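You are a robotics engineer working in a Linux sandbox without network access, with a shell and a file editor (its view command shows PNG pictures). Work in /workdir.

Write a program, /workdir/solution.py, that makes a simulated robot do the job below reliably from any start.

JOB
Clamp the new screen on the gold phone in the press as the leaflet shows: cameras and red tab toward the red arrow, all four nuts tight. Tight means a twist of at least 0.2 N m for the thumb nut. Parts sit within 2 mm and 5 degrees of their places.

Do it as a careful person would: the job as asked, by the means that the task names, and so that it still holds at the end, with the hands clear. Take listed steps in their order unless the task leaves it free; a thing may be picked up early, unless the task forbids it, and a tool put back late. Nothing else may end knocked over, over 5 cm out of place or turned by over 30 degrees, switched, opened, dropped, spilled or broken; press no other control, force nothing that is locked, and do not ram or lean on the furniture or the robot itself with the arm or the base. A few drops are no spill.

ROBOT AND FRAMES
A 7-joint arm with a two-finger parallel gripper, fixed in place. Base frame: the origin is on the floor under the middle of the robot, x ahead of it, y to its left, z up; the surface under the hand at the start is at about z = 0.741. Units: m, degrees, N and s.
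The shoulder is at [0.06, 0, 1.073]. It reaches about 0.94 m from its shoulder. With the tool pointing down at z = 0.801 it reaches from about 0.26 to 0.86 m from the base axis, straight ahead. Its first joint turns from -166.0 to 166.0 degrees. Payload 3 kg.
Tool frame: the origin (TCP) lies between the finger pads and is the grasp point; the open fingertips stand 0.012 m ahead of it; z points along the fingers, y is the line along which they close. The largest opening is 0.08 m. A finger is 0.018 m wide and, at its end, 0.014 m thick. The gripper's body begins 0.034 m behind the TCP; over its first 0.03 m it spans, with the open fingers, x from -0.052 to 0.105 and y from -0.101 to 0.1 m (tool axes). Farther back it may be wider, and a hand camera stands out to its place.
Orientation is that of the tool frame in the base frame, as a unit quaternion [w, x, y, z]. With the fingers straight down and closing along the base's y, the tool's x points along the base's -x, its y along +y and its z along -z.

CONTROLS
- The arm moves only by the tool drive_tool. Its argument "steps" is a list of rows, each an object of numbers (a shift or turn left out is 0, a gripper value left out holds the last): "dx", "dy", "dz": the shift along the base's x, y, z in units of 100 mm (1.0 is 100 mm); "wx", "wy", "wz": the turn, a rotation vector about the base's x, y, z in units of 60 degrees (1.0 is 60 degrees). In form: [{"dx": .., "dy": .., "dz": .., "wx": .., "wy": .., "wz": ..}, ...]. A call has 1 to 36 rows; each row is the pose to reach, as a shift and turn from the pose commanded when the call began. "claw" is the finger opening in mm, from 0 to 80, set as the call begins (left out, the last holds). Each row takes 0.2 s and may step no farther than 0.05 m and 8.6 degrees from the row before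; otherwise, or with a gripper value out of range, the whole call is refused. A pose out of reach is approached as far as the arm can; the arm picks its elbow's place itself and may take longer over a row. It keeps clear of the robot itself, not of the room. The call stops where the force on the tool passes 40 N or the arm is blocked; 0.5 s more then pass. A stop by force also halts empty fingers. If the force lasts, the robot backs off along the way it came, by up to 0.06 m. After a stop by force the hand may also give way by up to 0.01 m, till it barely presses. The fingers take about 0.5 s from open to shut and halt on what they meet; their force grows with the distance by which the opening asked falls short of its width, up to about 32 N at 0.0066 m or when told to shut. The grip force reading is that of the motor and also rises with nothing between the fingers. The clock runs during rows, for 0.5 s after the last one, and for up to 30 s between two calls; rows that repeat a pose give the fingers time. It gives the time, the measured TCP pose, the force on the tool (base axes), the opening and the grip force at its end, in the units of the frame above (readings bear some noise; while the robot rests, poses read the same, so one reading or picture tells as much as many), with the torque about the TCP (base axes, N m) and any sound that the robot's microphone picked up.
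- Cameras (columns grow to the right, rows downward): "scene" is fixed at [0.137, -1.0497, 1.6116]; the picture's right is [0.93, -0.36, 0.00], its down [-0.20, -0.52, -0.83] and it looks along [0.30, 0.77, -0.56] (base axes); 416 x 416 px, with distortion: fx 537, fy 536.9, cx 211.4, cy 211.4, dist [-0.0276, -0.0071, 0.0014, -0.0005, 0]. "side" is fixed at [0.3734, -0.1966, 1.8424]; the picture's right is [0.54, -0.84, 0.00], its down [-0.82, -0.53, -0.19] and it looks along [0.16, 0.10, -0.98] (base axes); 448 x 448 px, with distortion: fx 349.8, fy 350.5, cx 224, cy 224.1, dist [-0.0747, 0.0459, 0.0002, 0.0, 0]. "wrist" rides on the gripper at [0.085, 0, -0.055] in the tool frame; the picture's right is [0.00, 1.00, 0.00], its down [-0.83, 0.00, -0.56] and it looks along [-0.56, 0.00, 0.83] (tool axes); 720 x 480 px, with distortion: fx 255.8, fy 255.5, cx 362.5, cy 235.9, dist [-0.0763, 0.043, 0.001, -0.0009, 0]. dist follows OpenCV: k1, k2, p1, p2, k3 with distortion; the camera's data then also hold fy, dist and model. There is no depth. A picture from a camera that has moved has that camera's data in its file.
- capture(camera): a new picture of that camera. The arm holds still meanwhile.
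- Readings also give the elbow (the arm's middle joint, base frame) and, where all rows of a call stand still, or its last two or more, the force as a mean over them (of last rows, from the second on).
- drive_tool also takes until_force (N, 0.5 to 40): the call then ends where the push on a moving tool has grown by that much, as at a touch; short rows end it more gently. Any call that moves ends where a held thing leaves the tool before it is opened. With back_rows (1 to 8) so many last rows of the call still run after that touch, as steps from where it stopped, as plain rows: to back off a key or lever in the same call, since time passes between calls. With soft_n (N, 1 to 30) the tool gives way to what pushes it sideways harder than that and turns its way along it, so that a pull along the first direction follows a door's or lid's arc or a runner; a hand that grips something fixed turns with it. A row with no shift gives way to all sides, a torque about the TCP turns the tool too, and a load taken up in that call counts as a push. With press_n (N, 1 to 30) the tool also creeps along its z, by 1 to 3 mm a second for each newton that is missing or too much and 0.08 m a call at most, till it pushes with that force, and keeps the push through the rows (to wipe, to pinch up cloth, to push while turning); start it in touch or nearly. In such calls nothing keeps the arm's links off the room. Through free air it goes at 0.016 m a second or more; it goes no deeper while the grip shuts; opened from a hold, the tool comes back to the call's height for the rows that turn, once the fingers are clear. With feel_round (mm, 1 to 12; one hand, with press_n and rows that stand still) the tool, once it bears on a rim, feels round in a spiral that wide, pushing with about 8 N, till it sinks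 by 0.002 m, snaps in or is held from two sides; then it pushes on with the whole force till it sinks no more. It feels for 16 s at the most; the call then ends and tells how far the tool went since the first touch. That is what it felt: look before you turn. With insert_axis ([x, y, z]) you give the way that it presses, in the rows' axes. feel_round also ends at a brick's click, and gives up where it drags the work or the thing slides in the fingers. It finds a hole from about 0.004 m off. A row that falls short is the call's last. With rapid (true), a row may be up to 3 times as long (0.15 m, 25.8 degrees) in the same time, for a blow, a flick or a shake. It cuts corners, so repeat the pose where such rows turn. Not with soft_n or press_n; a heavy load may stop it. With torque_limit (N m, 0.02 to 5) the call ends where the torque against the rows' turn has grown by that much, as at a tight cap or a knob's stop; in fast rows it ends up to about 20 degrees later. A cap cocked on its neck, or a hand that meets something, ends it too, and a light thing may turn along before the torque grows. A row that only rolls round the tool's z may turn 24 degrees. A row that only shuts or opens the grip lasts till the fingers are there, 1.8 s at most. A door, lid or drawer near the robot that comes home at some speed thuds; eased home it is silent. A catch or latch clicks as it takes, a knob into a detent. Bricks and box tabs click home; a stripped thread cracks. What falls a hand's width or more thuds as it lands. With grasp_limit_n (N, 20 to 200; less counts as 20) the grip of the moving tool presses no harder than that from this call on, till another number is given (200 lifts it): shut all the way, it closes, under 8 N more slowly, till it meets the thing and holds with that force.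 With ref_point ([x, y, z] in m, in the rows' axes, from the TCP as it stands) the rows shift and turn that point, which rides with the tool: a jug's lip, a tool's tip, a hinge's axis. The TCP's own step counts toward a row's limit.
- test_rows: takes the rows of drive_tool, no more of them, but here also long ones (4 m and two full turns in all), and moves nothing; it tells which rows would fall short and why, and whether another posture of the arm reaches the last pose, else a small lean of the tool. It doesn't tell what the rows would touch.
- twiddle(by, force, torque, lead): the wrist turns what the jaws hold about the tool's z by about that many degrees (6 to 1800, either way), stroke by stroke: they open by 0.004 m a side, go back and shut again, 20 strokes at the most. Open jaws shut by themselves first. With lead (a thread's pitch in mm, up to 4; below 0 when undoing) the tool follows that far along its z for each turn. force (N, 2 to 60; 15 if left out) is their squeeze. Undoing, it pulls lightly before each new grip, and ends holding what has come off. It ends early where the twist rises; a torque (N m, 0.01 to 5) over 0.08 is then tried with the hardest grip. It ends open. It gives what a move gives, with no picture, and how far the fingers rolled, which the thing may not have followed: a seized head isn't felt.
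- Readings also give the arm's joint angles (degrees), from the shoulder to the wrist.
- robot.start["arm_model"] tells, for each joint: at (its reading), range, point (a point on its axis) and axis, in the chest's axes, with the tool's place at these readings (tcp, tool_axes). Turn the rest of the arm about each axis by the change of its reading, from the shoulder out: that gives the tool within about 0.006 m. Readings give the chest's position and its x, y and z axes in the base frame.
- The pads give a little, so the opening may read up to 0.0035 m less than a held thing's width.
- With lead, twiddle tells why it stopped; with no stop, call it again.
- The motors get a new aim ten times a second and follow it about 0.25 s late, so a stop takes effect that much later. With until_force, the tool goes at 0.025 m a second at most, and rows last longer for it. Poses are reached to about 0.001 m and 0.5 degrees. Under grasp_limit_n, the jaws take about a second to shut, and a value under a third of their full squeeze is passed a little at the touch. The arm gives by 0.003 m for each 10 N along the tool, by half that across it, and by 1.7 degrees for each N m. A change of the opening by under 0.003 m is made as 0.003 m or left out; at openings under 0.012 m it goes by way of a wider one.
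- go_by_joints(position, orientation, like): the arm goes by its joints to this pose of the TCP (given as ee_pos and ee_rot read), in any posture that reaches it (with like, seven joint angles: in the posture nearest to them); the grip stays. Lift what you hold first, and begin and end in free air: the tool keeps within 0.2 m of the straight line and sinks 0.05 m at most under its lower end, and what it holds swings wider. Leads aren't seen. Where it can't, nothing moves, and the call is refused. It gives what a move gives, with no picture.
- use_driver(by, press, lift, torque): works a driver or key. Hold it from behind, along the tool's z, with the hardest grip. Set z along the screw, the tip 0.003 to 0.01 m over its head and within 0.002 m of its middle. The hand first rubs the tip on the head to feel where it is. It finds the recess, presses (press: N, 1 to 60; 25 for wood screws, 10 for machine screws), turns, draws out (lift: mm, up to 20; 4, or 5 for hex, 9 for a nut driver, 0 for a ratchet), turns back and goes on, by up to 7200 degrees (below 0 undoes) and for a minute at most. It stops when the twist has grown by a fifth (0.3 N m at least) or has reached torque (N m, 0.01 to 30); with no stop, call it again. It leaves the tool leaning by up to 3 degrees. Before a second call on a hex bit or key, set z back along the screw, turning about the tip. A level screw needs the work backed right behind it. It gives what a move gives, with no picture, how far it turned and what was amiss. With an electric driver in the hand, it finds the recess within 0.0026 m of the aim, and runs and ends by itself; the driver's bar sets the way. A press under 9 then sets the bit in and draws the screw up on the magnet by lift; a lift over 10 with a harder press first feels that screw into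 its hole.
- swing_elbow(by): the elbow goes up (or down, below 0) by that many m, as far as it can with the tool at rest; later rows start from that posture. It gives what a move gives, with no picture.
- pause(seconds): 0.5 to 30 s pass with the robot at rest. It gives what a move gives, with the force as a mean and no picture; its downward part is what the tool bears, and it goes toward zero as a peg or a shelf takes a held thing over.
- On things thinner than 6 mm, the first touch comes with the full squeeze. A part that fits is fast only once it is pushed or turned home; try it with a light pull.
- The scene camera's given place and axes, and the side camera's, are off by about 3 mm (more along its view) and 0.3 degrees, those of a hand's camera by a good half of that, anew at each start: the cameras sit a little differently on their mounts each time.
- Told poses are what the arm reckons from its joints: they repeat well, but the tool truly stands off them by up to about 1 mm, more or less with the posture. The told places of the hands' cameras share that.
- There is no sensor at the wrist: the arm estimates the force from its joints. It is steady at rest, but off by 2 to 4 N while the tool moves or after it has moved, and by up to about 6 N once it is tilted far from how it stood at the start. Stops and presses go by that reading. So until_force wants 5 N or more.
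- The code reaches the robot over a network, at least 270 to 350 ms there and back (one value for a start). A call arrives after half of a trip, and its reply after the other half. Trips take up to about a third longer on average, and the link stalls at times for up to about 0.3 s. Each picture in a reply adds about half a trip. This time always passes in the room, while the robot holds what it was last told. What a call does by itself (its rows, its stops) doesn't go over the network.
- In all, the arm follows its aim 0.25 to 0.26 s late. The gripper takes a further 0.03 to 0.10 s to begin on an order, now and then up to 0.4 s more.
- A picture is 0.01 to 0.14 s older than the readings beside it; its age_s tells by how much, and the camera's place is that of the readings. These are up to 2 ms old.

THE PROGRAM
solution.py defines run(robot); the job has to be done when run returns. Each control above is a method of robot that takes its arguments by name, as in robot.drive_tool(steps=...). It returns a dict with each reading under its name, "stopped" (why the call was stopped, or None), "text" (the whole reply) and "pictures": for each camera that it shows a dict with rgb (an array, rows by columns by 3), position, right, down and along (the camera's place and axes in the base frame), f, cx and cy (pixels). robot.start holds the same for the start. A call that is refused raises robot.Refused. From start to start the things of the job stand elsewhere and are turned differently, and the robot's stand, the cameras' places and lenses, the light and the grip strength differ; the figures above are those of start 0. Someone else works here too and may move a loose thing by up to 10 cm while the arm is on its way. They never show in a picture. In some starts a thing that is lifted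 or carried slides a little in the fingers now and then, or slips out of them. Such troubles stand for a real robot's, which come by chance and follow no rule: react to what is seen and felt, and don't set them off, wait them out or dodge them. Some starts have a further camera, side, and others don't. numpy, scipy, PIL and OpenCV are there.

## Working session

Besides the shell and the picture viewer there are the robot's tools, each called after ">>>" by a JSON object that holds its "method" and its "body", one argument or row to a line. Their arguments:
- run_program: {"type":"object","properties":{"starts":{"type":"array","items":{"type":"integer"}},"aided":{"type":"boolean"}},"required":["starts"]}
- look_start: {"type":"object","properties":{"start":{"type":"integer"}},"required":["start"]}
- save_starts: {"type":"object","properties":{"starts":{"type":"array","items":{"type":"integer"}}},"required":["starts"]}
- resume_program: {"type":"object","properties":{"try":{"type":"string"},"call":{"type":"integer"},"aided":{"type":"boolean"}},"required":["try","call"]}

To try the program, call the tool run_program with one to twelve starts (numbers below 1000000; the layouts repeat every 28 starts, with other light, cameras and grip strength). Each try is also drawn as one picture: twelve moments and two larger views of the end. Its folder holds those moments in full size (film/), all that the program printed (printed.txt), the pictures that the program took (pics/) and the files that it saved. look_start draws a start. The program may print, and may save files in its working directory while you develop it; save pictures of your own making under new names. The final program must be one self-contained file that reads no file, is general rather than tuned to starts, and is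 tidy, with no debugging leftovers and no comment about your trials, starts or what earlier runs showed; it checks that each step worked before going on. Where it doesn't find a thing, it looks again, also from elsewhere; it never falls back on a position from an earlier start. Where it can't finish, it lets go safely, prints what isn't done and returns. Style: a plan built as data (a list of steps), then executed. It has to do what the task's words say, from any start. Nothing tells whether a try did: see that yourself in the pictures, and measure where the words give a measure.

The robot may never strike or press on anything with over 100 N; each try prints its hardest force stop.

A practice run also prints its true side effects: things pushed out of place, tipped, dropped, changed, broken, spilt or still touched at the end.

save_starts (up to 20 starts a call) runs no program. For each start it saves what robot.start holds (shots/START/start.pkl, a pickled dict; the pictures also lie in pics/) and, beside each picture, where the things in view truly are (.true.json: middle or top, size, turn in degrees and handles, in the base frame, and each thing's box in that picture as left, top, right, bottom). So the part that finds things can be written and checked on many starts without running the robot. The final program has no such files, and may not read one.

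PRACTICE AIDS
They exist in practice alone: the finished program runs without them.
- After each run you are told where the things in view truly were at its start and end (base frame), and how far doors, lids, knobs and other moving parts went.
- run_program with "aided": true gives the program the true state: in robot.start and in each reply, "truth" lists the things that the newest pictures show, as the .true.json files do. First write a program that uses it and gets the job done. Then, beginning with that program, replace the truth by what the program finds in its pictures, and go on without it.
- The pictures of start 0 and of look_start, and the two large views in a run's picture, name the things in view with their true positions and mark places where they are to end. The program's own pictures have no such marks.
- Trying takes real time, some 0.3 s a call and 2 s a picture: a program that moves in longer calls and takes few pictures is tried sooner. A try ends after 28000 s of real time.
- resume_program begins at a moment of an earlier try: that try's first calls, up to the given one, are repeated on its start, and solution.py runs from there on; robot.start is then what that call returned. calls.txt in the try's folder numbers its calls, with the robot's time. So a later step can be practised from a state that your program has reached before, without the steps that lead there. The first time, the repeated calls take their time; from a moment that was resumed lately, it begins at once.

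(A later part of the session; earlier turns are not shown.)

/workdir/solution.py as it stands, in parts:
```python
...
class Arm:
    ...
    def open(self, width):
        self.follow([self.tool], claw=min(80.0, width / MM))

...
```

>>> {"method": "run_program", "body": {
  "starts": [206,207,208,209,210,211,212,213]
}}

```text
start 206: the program ran to its end; ended at 2056 s after 949 calls; force stops 0; side effects: none; picture: runs/056_start206/film.png
truly, at the start (base frame, m): press base middle [0.723, 0.165, 0.78], turned -90.0 degrees; phone mould middle [0.766, 0.423, 0.755], turned 97.0 degrees; opened gold phone middle [0.58, 0.388, 0.76], turned -87.0 degrees; new screen middle [0.675, 0.375, 0.757], turned -93.0 degrees; pressure pad middle [0.686, -0.207, 0.747], turned 154.0 degrees; pressure plate middle [0.738, -0.041, 0.755], turned -20.0 degrees; rubber buffer middle [0.452, 0.326, 0.748], turned -92.0 degrees; rubber buffer middle [0.81, 0.286, 0.75], turned 86.0 degrees; rubber buffer middle [0.743, 0.292, 0.75], turned -170.0 degrees; rubber buffer middle [0.382, -0.07, 0.748], turned 85.0 degrees; thumb nut middle [0.443, 0.104, 0.747], turned 22.0 degrees; thumb nut middle [0.534, 0.273, 0.749], turned -132.0 degrees; thumb nut middle [0.873, -0.068, 0.747], turned -158.0 degrees; thumb nut middle [0.541, 0.014, 0.749], turned 149.0 degrees
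truly, at the end (base frame, m): press base middle [0.722, 0.164, 0.78], turned -91.0 degrees; phone mould middle [0.722, 0.164, 0.77], turned 89.0 degrees; opened gold phone middle [0.722, 0.163, 0.77], turned -91.0 degrees; new screen middle [0.722, 0.164, 0.776], turned -91.0 degrees; pressure pad middle [0.722, 0.163, 0.782], turned -91.0 degrees; pressure plate middle [0.722, 0.164, 0.8], turned 89.0 degrees; rubber buffer middle [0.768, 0.219, 0.803], turned 155.0 degrees; rubber buffer middle [0.678, 0.22, 0.803], turned 140.0 degrees; rubber buffer middle [0.676, 0.109, 0.803], turned -41.0 degrees; rubber buffer middle [0.766, 0.107, 0.803], turned 122.0 degrees; thumb nut middle [0.768, 0.219, 0.819], turned 92.0 degrees; thumb nut middle [0.766, 0.107, 0.819], turned -79.0 degrees; thumb nut middle [0.676, 0.109, 0.819], turned -25.0 degrees; thumb nut middle [0.678, 0.221, 0.819], turned -109.0 degrees; leaflet middle [0.948, 0.192, 0.873], turned -89.0 degrees; screen rest middle [0.676, 0.375, 0.749], turned -93.0 degrees
Trouble with the step 'lay the phone in the mould, cameras toward the arrow': the arm was stopped (stopped in row 6: the held thing left the tool; the commanded pose is now the measured one).
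Trouble with the step 'put a buffer on post 2': the buffer is not in the fingers.
The screen is clamped on the phone, and all four nuts are tight.

start 207: the program ran to its end; ended at 1691 s after 850 calls; force stops 0; side effects: none; picture: runs/056_start207/film.png
truly, at the start (base frame, m): press base middle [0.535, 0.589, 0.78], turned -43.0 degrees; phone mould middle [0.342, 0.779, 0.755], turned 133.0 degrees; opened gold phone middle [0.215, 0.592, 0.76], turned -54.0 degrees; new screen middle [0.319, 0.633, 0.757], turned -33.0 degrees; pressure pad middle [0.461, 0.37, 0.747], turned 98.0 degrees; pressure plate middle [0.798, 0.447, 0.755], turned 48.0 degrees; rubber buffer middle [0.44, 0.71, 0.75], turned 2.0 degrees; rubber buffer middle [0.285, 0.505, 0.748], turned 81.0 degrees; rubber buffer middle [0.471, 0.503, 0.75], turned -104.0 degrees; rubber buffer middle [0.596, 0.256, 0.75], turned -88.0 degrees; thumb nut middle [0.62, 0.453, 0.749], turned -77.0 degrees; thumb nut middle [0.37, 0.492, 0.749], turned 151.0 degrees; thumb nut middle [0.408, 0.452, 0.749], turned -134.0 degrees; thumb nut middle [0.676, 0.503, 0.749], turned -9.0 degrees; screen rest middle [0.319, 0.633, 0.749], turned -33.0 degrees
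truly, at the end (base frame, m): press base middle [0.524, 0.561, 0.78], turned -43.0 degrees; phone mould middle [0.524, 0.561, 0.77], turned -43.0 degrees; opened gold phone middle [0.524, 0.561, 0.77], turned -43.0 degrees; new screen middle [0.524, 0.561, 0.776], turned -43.0 degrees; pressure pad middle [0.524, 0.562, 0.782], turned 137.0 degrees; pressure plate middle [0.524, 0.562, 0.8], turned 137.0 degrees; rubber buffer middle [0.595, 0.556, 0.803], turned 61.0 degrees; rubber buffer middle [0.513, 0.632, 0.803], turned 42.0 degrees; rubber buffer middle [0.535, 0.49, 0.803], turned -48.0 degrees; rubber buffer middle [0.452, 0.567, 0.803], turned -51.0 degrees; thumb nut middle [0.513, 0.633, 0.819], turned -33.0 degrees; thumb nut middle [0.596, 0.556, 0.819], turned -147.0 degrees; thumb nut middle [0.452, 0.566, 0.819], turned -36.0 degrees; thumb nut middle [0.534, 0.49, 0.819], turned 137.0 degrees; leaflet middle [0.655, 0.747, 0.873], turned -45.0 degrees; screen rest middle [0.319, 0.633, 0.749], turned -33.0 degrees
The screen is clamped on the phone, and all four nuts are tight.

start 208: the program ran to its end; ended at 1493 s after 724 calls; force stops 0; side effects: none; picture: runs/056_start208/film.png
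truly, at the start (base frame, m): press base middle [0.504, 0.556, 0.78], turned -6.0 degrees; phone mould middle [0.368, 0.795, 0.755], turned -31.0 degrees; opened gold phone middle [0.24, 0.613, 0.76], turned -30.0 degrees; new screen middle [0.27, 0.737, 0.757], turned -43.0 degrees; pressure pad middle [0.636, 0.351, 0.747], turned -52.0 degrees; pressure plate middle [0.82, 0.464, 0.755], turned -168.0 degrees; rubber buffer middle [0.362, 0.648, 0.75], turned 164.0 degrees; rubber buffer middle [0.426, 0.312, 0.748], turned 146.0 degrees; rubber buffer middle [0.416, 0.676, 0.75], turned 163.0 degrees; rubber buffer middle [0.384, 0.336, 0.748], turned -38.0 degrees; thumb nut middle [0.334, 0.503, 0.749], turned -44.0 degrees; thumb nut middle [0.513, 0.32, 0.749], turned -74.0 degrees; thumb nut middle [0.379, 0.411, 0.747], turned -130.0 degrees; thumb nut middle [0.764, 0.288, 0.747], turned -145.0 degrees
truly, at the end (base frame, m): press base middle [0.503, 0.556, 0.78], turned -6.0 degrees; phone mould middle [0.503, 0.556, 0.77], turned -6.0 degrees; opened gold phone middle [0.504, 0.556, 0.771], turned -6.0 degrees; new screen middle [0.504, 0.555, 0.776], turned -5.0 degrees; pressure pad middle [0.503, 0.556, 0.782], turned -6.0 degrees; pressure plate middle [0.503, 0.556, 0.8], turned 174.0 degrees; rubber buffer middle [0.563, 0.596, 0.803], turned 159.0 degrees; rubber buffer middle [0.452, 0.607, 0.803], turned 159.0 degrees; rubber buffer middle [0.555, 0.506, 0.803], turned 159.0 degrees; rubber buffer middle [0.443, 0.517, 0.804], turned -47.0 degrees; thumb nut middle [0.555, 0.506, 0.819], turned 27.0 degrees; thumb nut middle [0.443, 0.517, 0.819], turned 156.0 degrees; thumb nut middle [0.564, 0.595, 0.819], turned -101.0 degrees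; thumb nut middle [0.452, 0.606, 0.819], turned -75.0 degrees; leaflet middle [0.64, 0.777, 0.873], turned -45.0 degrees; phone rest middle [0.24, 0.613, 0.749], turned -30.0 degrees
The screen is clamped on the phone, and all four nuts are tight.

start 209: the program ran to its end; ended at 1535 s after 797 calls; force stops 0; side effects: none; picture: runs/056_start209/film.png
truly, at the start (base frame, m): press base middle [0.691, 0.085, 0.78], turned 173.0 degrees; phone mould middle [0.743, 0.267, 0.755], turned -89.0 degrees; opened gold phone middle [0.562, 0.284, 0.76], turned -94.0 degrees; new screen middle [0.662, 0.262, 0.757], turned -89.0 degrees; pressure pad middle [0.582, -0.243, 0.747], turned 105.0 degrees; pressure plate middle [0.756, -0.265, 0.755], turned 78.0 degrees; rubber buffer middle [0.444, 0.147, 0.748], turned -119.0 degrees; rubber buffer middle [0.751, -0.051, 0.75], turned -97.0 degrees; rubber buffer middle [0.575, 0.186, 0.75], turned -27.0 degrees; rubber buffer middle [0.463, 0.015, 0.748], turned -11.0 degrees; thumb nut middle [0.475, 0.102, 0.747], turned -170.0 degrees; thumb nut middle [0.661, -0.095, 0.749], turned 8.0 degrees; thumb nut middle [0.592, -0.043, 0.749], turned -37.0 degrees; thumb nut middle [0.594, -0.107, 0.749], turned 25.0 degrees
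truly, at the end (base frame, m): press base middle [0.693, 0.088, 0.78], turned 173.0 degrees; phone mould middle [0.693, 0.088, 0.77], turned 173.0 degrees; opened gold phone middle [0.693, 0.087, 0.77], turned 173.0 degrees; new screen middle [0.694, 0.087, 0.776], turned 173.0 degrees; pressure pad middle [0.694, 0.088, 0.782], turned -6.0 degrees; pressure plate middle [0.693, 0.088, 0.8], turned -7.0 degrees; rubber buffer middle [0.754, 0.126, 0.803], turned -146.0 degrees; rubber buffer middle [0.744, 0.037, 0.803], turned -125.0 degrees; rubber buffer middle [0.643, 0.139, 0.803], turned -89.0 degrees; rubber buffer middle [0.633, 0.049, 0.803], turned -5.0 degrees; thumb nut middle [0.632, 0.05, 0.819], turned -114.0 degrees; thumb nut middle [0.743, 0.037, 0.819], turned 95.0 degrees; thumb nut middle [0.754, 0.126, 0.819], turned 93.0 degrees; thumb nut middle [0.643, 0.139, 0.819], turned 118.0 degrees; screen rest middle [0.662, 0.262, 0.749], turned -89.0 degrees; phone rest middle [0.562, 0.284, 0.749], turned -94.0 degrees
Trouble with the step 'screw a nut onto post 2': the arm was stopped (stopped in row 3: the held thing left the tool; the commanded pose is now the measured one).
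The screen is clamped on the phone, and all four nuts are tight.

start 210: the program ran to its end; ended at 1628 s after 789 calls; force stops 0; side effects: none; picture: runs/056_start210/film.png
truly, at the start (base frame, m): press base middle [0.502, 0.632, 0.78], turned -49.0 degrees; phone mould middle [0.354, 0.796, 0.755], turned -42.0 degrees; opened gold phone middle [0.186, 0.682, 0.76], turned -43.0 degrees; new screen middle [0.234, 0.761, 0.757], turned -53.0 degrees; pressure pad middle [0.541, 0.334, 0.747], turned 40.0 degrees; pressure plate middle [0.646, 0.469, 0.755], turned -48.0 degrees; rubber buffer middle [0.286, 0.669, 0.75], turned -62.0 degrees; rubber buffer middle [0.377, 0.6, 0.75], turned -56.0 degrees; rubber buffer middle [0.321, 0.559, 0.75], turned 122.0 degrees; rubber buffer middle [0.376, 0.261, 0.748], turned -178.0 degrees; thumb nut middle [0.365, 0.512, 0.749], turned -124.0 degrees; thumb nut middle [0.484, 0.387, 0.749], turned -54.0 degrees; thumb nut middle [0.396, 0.373, 0.747], turned 72.0 degrees; thumb nut middle [0.25, 0.601, 0.749], turned -112.0 degrees
truly, at the end (base frame, m): press base middle [0.502, 0.598, 0.78], turned -50.0 degrees; phone mould middle [0.502, 0.599, 0.77], turned -50.0 degrees; opened gold phone middle [0.502, 0.599, 0.77], turned -50.0 degrees; new screen middle [0.502, 0.599, 0.776], turned -50.0 degrees; pressure pad middle [0.502, 0.599, 0.782], turned 130.0 degrees; pressure plate middle [0.501, 0.599, 0.8], turned -50.0 degrees; rubber buffer middle [0.431, 0.613, 0.803], turned -90.0 degrees; rubber buffer middle [0.5, 0.67, 0.803], turned -2.0 degrees; rubber buffer middle [0.503, 0.527, 0.803], turned 137.0 degrees; rubber buffer middle [0.572, 0.585, 0.803],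 turned -154.0 degrees; thumb nut middle [0.503, 0.527, 0.819], turned 18.0 degrees; thumb nut middle [0.5, 0.67, 0.819], turned 1.0 degrees; thumb nut middle [0.572, 0.584, 0.819], turned 137.0 degrees; thumb nut middle [0.431, 0.612, 0.819], turned -23.0 degrees; leaflet middle [0.608, 0.804, 0.873], turned -45.0 degrees; screen rest middle [0.234, 0.761, 0.749], turned -53.0 degrees
The screen is clamped on the phone, and all four nuts are tight.

start 211: the program ran to its end; ended at 1565 s after 773 calls; force stops 0; side effects: none; picture: runs/056_start211/film.png
truly, at the start (base frame, m): press base middle [0.504, 0.598, 0.78], turned -45.0 degrees; phone mould middle [0.331, 0.822, 0.755], turned 121.0 degrees; opened gold phone middle [0.29, 0.573, 0.76], turned -36.0 degrees; new screen middle [0.289, 0.709, 0.757], turned -54.0 degrees; pressure pad middle [0.548, 0.269, 0.747], turned 150.0 degrees; pressure plate middle [0.7, 0.432, 0.755], turned -135.0 degrees; rubber buffer middle [0.395, 0.418, 0.75], turned 55.0 degrees; rubber buffer middle [0.509, 0.452, 0.75], turned -18.0 degrees; rubber buffer middle [0.446, 0.754, 0.75], turned 87.0 degrees; rubber buffer middle [0.547, 0.157, 0.748], turned -177.0 degrees; thumb nut middle [0.756, 0.264, 0.747], turned 155.0 degrees; thumb nut middle [0.546, 0.393, 0.749], turned -40.0 degrees; thumb nut middle [0.239, 0.494, 0.747], turned -16.0 degrees; thumb nut middle [0.603, 0.502, 0.749], turned 42.0 degrees
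truly, at the end (base frame, m): press base middle [0.503, 0.581, 0.78], turned -45.0 degrees; phone mould middle [0.503, 0.581, 0.77], turned -45.0 degrees; opened gold phone middle [0.503, 0.581, 0.77], turned -46.0 degrees; new screen middle [0.503, 0.581, 0.776], turned -45.0 degrees; pressure pad middle [0.503, 0.582, 0.782], turned 134.0 degrees; pressure plate middle [0.503, 0.582, 0.8], turned -45.0 degrees; rubber buffer middle [0.575, 0.573, 0.803], turned 49.0 degrees; rubber buffer middle [0.511, 0.51, 0.803], turned 10.0 degrees; rubber buffer middle [0.496, 0.652, 0.803], turned 128.0 degrees; rubber buffer middle [0.432, 0.589, 0.803], turned -140.0 degrees; thumb nut middle [0.496, 0.653, 0.819], turned -143.0 degrees; thumb nut middle [0.575, 0.573, 0.819], turned -6.0 degrees; thumb nut middle [0.432, 0.589, 0.819], turned 52.0 degrees; thumb nut middle [0.511, 0.51, 0.819], turned 55.0 degrees; leaflet middle [0.642, 0.763, 0.873], turned -45.0 degrees; phone rest middle [0.29, 0.573, 0.749], turned -36.0 degrees
The screen is clamped on the phone, and all four nuts are tight.

start 212: the program ran to its end; ended at 1744 s after 874 calls; force stops 0; side effects: none; picture: runs/056_start212/film.png
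truly, at the start (base frame, m): press base middle [0.596, 0.583, 0.78], turned -35.0 degrees; phone mould middle [0.47, 0.749, 0.755], turned -28.0 degrees; opened gold phone middle [0.295, 0.631, 0.76], turned -28.0 degrees; new screen middle [0.356, 0.711, 0.757], turned -39.0 degrees; pressure pad middle [0.648, 0.35, 0.747], turned -45.0 degrees; pressure plate middle [0.763, 0.455, 0.755], turned -36.0 degrees; rubber buffer middle [0.481, 0.531, 0.75], turned 180.0 degrees; rubber buffer middle [0.55, 0.319, 0.75], turned -42.0 degrees; rubber buffer middle [0.749, 0.31, 0.75], turned -70.0 degrees; rubber buffer middle [0.574, 0.457, 0.75], turned -40.0 degrees; thumb nut middle [0.458, 0.487, 0.749], turned -161.0 degrees; thumb nut middle [0.636, 0.27, 0.749], turned -108.0 degrees; thumb nut middle [0.713, 0.241, 0.749], turned -177.0 degrees; thumb nut middle [0.509, 0.276, 0.747], turned -125.0 degrees
truly, at the end (base frame, m): press base middle [0.566, 0.568, 0.78], turned -33.0 degrees; phone mould middle [0.567, 0.568, 0.77], turned -33.0 degrees; opened gold phone middle [0.567, 0.568, 0.77], turned -33.0 degrees; new screen middle [0.567, 0.568, 0.776], turned -33.0 degrees; pressure pad middle [0.567, 0.568, 0.782], turned -34.0 degrees; pressure plate middle [0.567, 0.568, 0.8], turned -33.0 degrees; rubber buffer middle [0.545, 0.636, 0.803], turned -179.0 degrees; rubber buffer middle [0.495, 0.561, 0.803], turned -25.0 degrees; rubber buffer middle [0.638, 0.575, 0.803], turned -54.0 degrees; rubber buffer middle [0.589, 0.5, 0.803], turned -60.0 degrees; thumb nut middle [0.589, 0.5, 0.819], turned 36.0 degrees; thumb nut middle [0.544, 0.636, 0.819], turned -57.0 degrees; thumb nut middle [0.638, 0.575, 0.819], turned -126.0 degrees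; thumb nut middle [0.495, 0.561, 0.819], turned -26.0 degrees; leaflet middle [0.748, 0.738, 0.873], turned -45.0 degrees; screen rest middle [0.356, 0.711, 0.749], turned -39.0 degrees
The screen is clamped on the phone, and all four nuts are tight.

start 213: the program ran to its end; ended at 1632 s after 797 calls; force stops 1, the hardest at 40 N; side effects: none; picture: runs/056_start213/film.png
truly, at the start (base frame, m): press base middle [0.539, -0.409, 0.78], turned 45.0 degrees; phone mould middle [0.845, -0.284, 0.755], turned -166.0 degrees; opened gold phone middle [0.511, -0.192, 0.759], turned -109.0 degrees; new screen middle [0.645, -0.247, 0.757], turned -140.0 degrees; pressure pad middle [0.356, -0.634, 0.747], turned 32.0 degrees; pressure plate middle [0.418, -0.768, 0.755], turned 38.0 degrees; rubber buffer middle [0.263, -0.432, 0.748], turned 2.0 degrees; rubber buffer middle [0.605, -0.151, 0.75], turned -135.0 degrees; rubber buffer middle [0.475, -0.305, 0.75], turned 8.0 degrees; rubber buffer middle [0.36, -0.532, 0.75], turned -99.0 degrees; thumb nut middle [0.323, -0.481, 0.749], turned 48.0 degrees; thumb nut middle [0.365, -0.401, 0.749], turned -64.0 degrees; thumb nut middle [0.448, -0.526, 0.749], turned 10.0 degrees; thumb nut middle [0.256, -0.507, 0.749], turned -4.0 degrees; phone rest middle [0.511, -0.192, 0.748], turned -108.0 degrees; screen rest middle [0.645, -0.247, 0.749], turned -140.0 degrees
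truly, at the end (base frame, m): press base middle [0.539, -0.41, 0.78], turned 46.0 degrees; phone mould middle [0.539, -0.41, 0.77], turned -134.0 degrees; opened gold phone middle [0.54, -0.41, 0.77], turned 46.0 degrees; new screen middle [0.539, -0.409, 0.776], turned 46.0 degrees; pressure pad middle [0.539, -0.41, 0.782], turned 46.0 degrees; pressure plate middle [0.539, -0.41, 0.8], turned 46.0 degrees; rubber buffer middle [0.546, -0.338, 0.803], turned 37.0 degrees; rubber buffer middle [0.532, -0.481, 0.803], turned 164.0 degrees; rubber buffer middle [0.61, -0.401, 0.803], turned 78.0 degrees; rubber buffer middle [0.468, -0.419, 0.803], turned -90.0 degrees; thumb nut middle [0.546, -0.338, 0.819], turned 121.0 degrees; thumb nut middle [0.532, -0.481, 0.819], turned 9.0 degrees; thumb nut middle [0.61, -0.401, 0.819], turned 76.0 degrees; thumb nut middle [0.468, -0.418, 0.819], turned 69.0 degrees; screen rest middle [0.645, -0.247, 0.749], turned -140.0 degrees; leaflet middle [0.705, -0.618, 0.873], turned -135.0 degrees
Trouble with the step 'screw a nut onto post 3': the arm was stopped (stopped in row 4: the held thing left the tool; the commanded pose is now the measured one).
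The screen is clamped on the phone, and all four nuts are tight.
```

```bash
cd /workdir && cat src/*.py | cmp - solution.py && cmp solution.py runs/056_start213/solution.py && cmp solution.py runs/054_start186/solution.py && echo same; wc -l solution.py; awk 'length>100' solution.py | wc -l; grep -n -i -E "debug|truth|pickle|[^_.a-z]open\(|imread|imwrite|start [0-9]|trial run|todo" solution.py; python3 - <<'E'
import ast,re
s=open('solution.py').read(); t=ast.parse(s)
names=[n.name for n in ast.walk(t) if isinstance(n,(ast.FunctionDef,ast.ClassDef))]+[x.id for n in t.body if isinstance(n,ast.Assign) for y in n.targets for x in ast.walk(y) if isinstance(x,ast.Name)]+[a.asname or a.name for n in t.body if isinstance(n,(ast.Import,ast.ImportFrom)) for a in n.names]
print('unused:',[n for n in names if len(re.findall(r'\b'+n+r'\b',s))<2])
E
cat runs/05[456]_*/printed.txt | grep ^Trouble | sed "s/.*': //; s/(stopped in row [0-9]*: /(/; s/; the commanded.*//" | sort | uniq -c; grep -l "left the tool" runs/05[456]_*/printed.txt | wc -l; grep -l "Not done" runs/05[456]_*/printed.txt | wc -l
```

```text
same
1877 solution.py
0
826:    def open(self, width):
unused: []
     11 the arm was stopped (the held thing left the tool
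      1 the buffer is not in the fingers.
      3 the buffer is not where it was.
      4 the mould is not where it was.
      2 the nut does not sit right in the fingers.
      1 the pad is not where it was.
      1 the phone does not go onto its seat.
8
0
```

View /workdir/runs/056_start213/film.png

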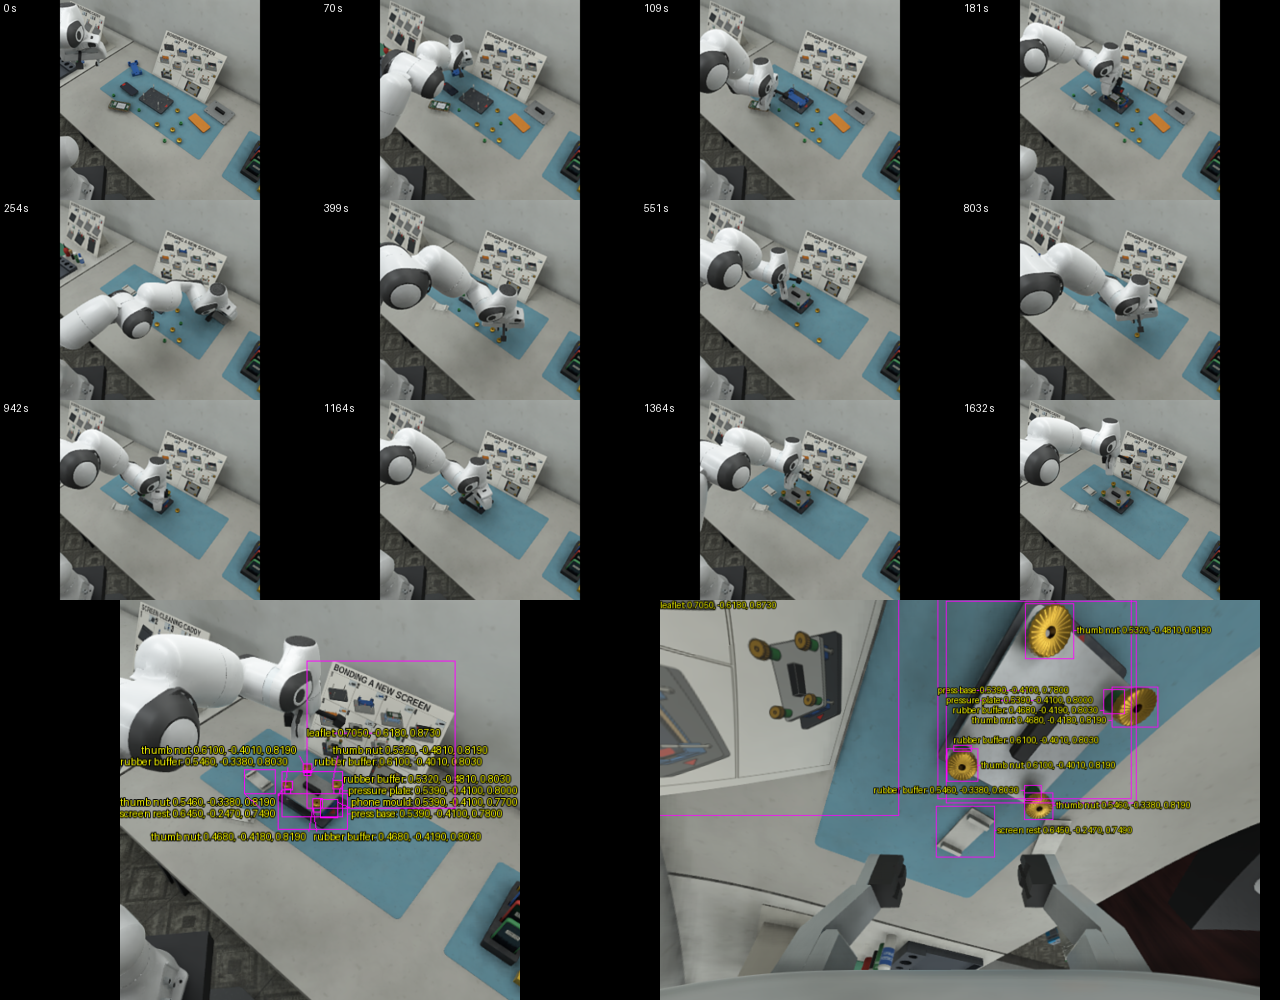

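```bash
cd /workdir && ls -l solution.py && wc -l solution.py && python3 -c "import ast;t=ast.parse(open('solution.py').read());print('parses; run defined:',any(isinstance(n,ast.FunctionDef) and n.name=='run' for n in t.body))" && grep -nE "open\(|imread|imwrite|pickle|truth|np\.load|np\.save" solution.py | head
```

```text
-rw-r--r-- 1 agent agent 90634 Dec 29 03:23 solution.py
1877 solution.py
parses; run defined: True
826:    def open(self, width):
1334:        self.arm.open(self.held_width + FINGER_GAP)
1600:        arm.open(opening)
1746:                arm.open(NUT_OPENING)
1796:        arm.open(NUT_OPENING)
1798:        arm.open(NUT_OPENING)
1823:        self.arm.open(self.arm.opening + FINGER_GAP)
```

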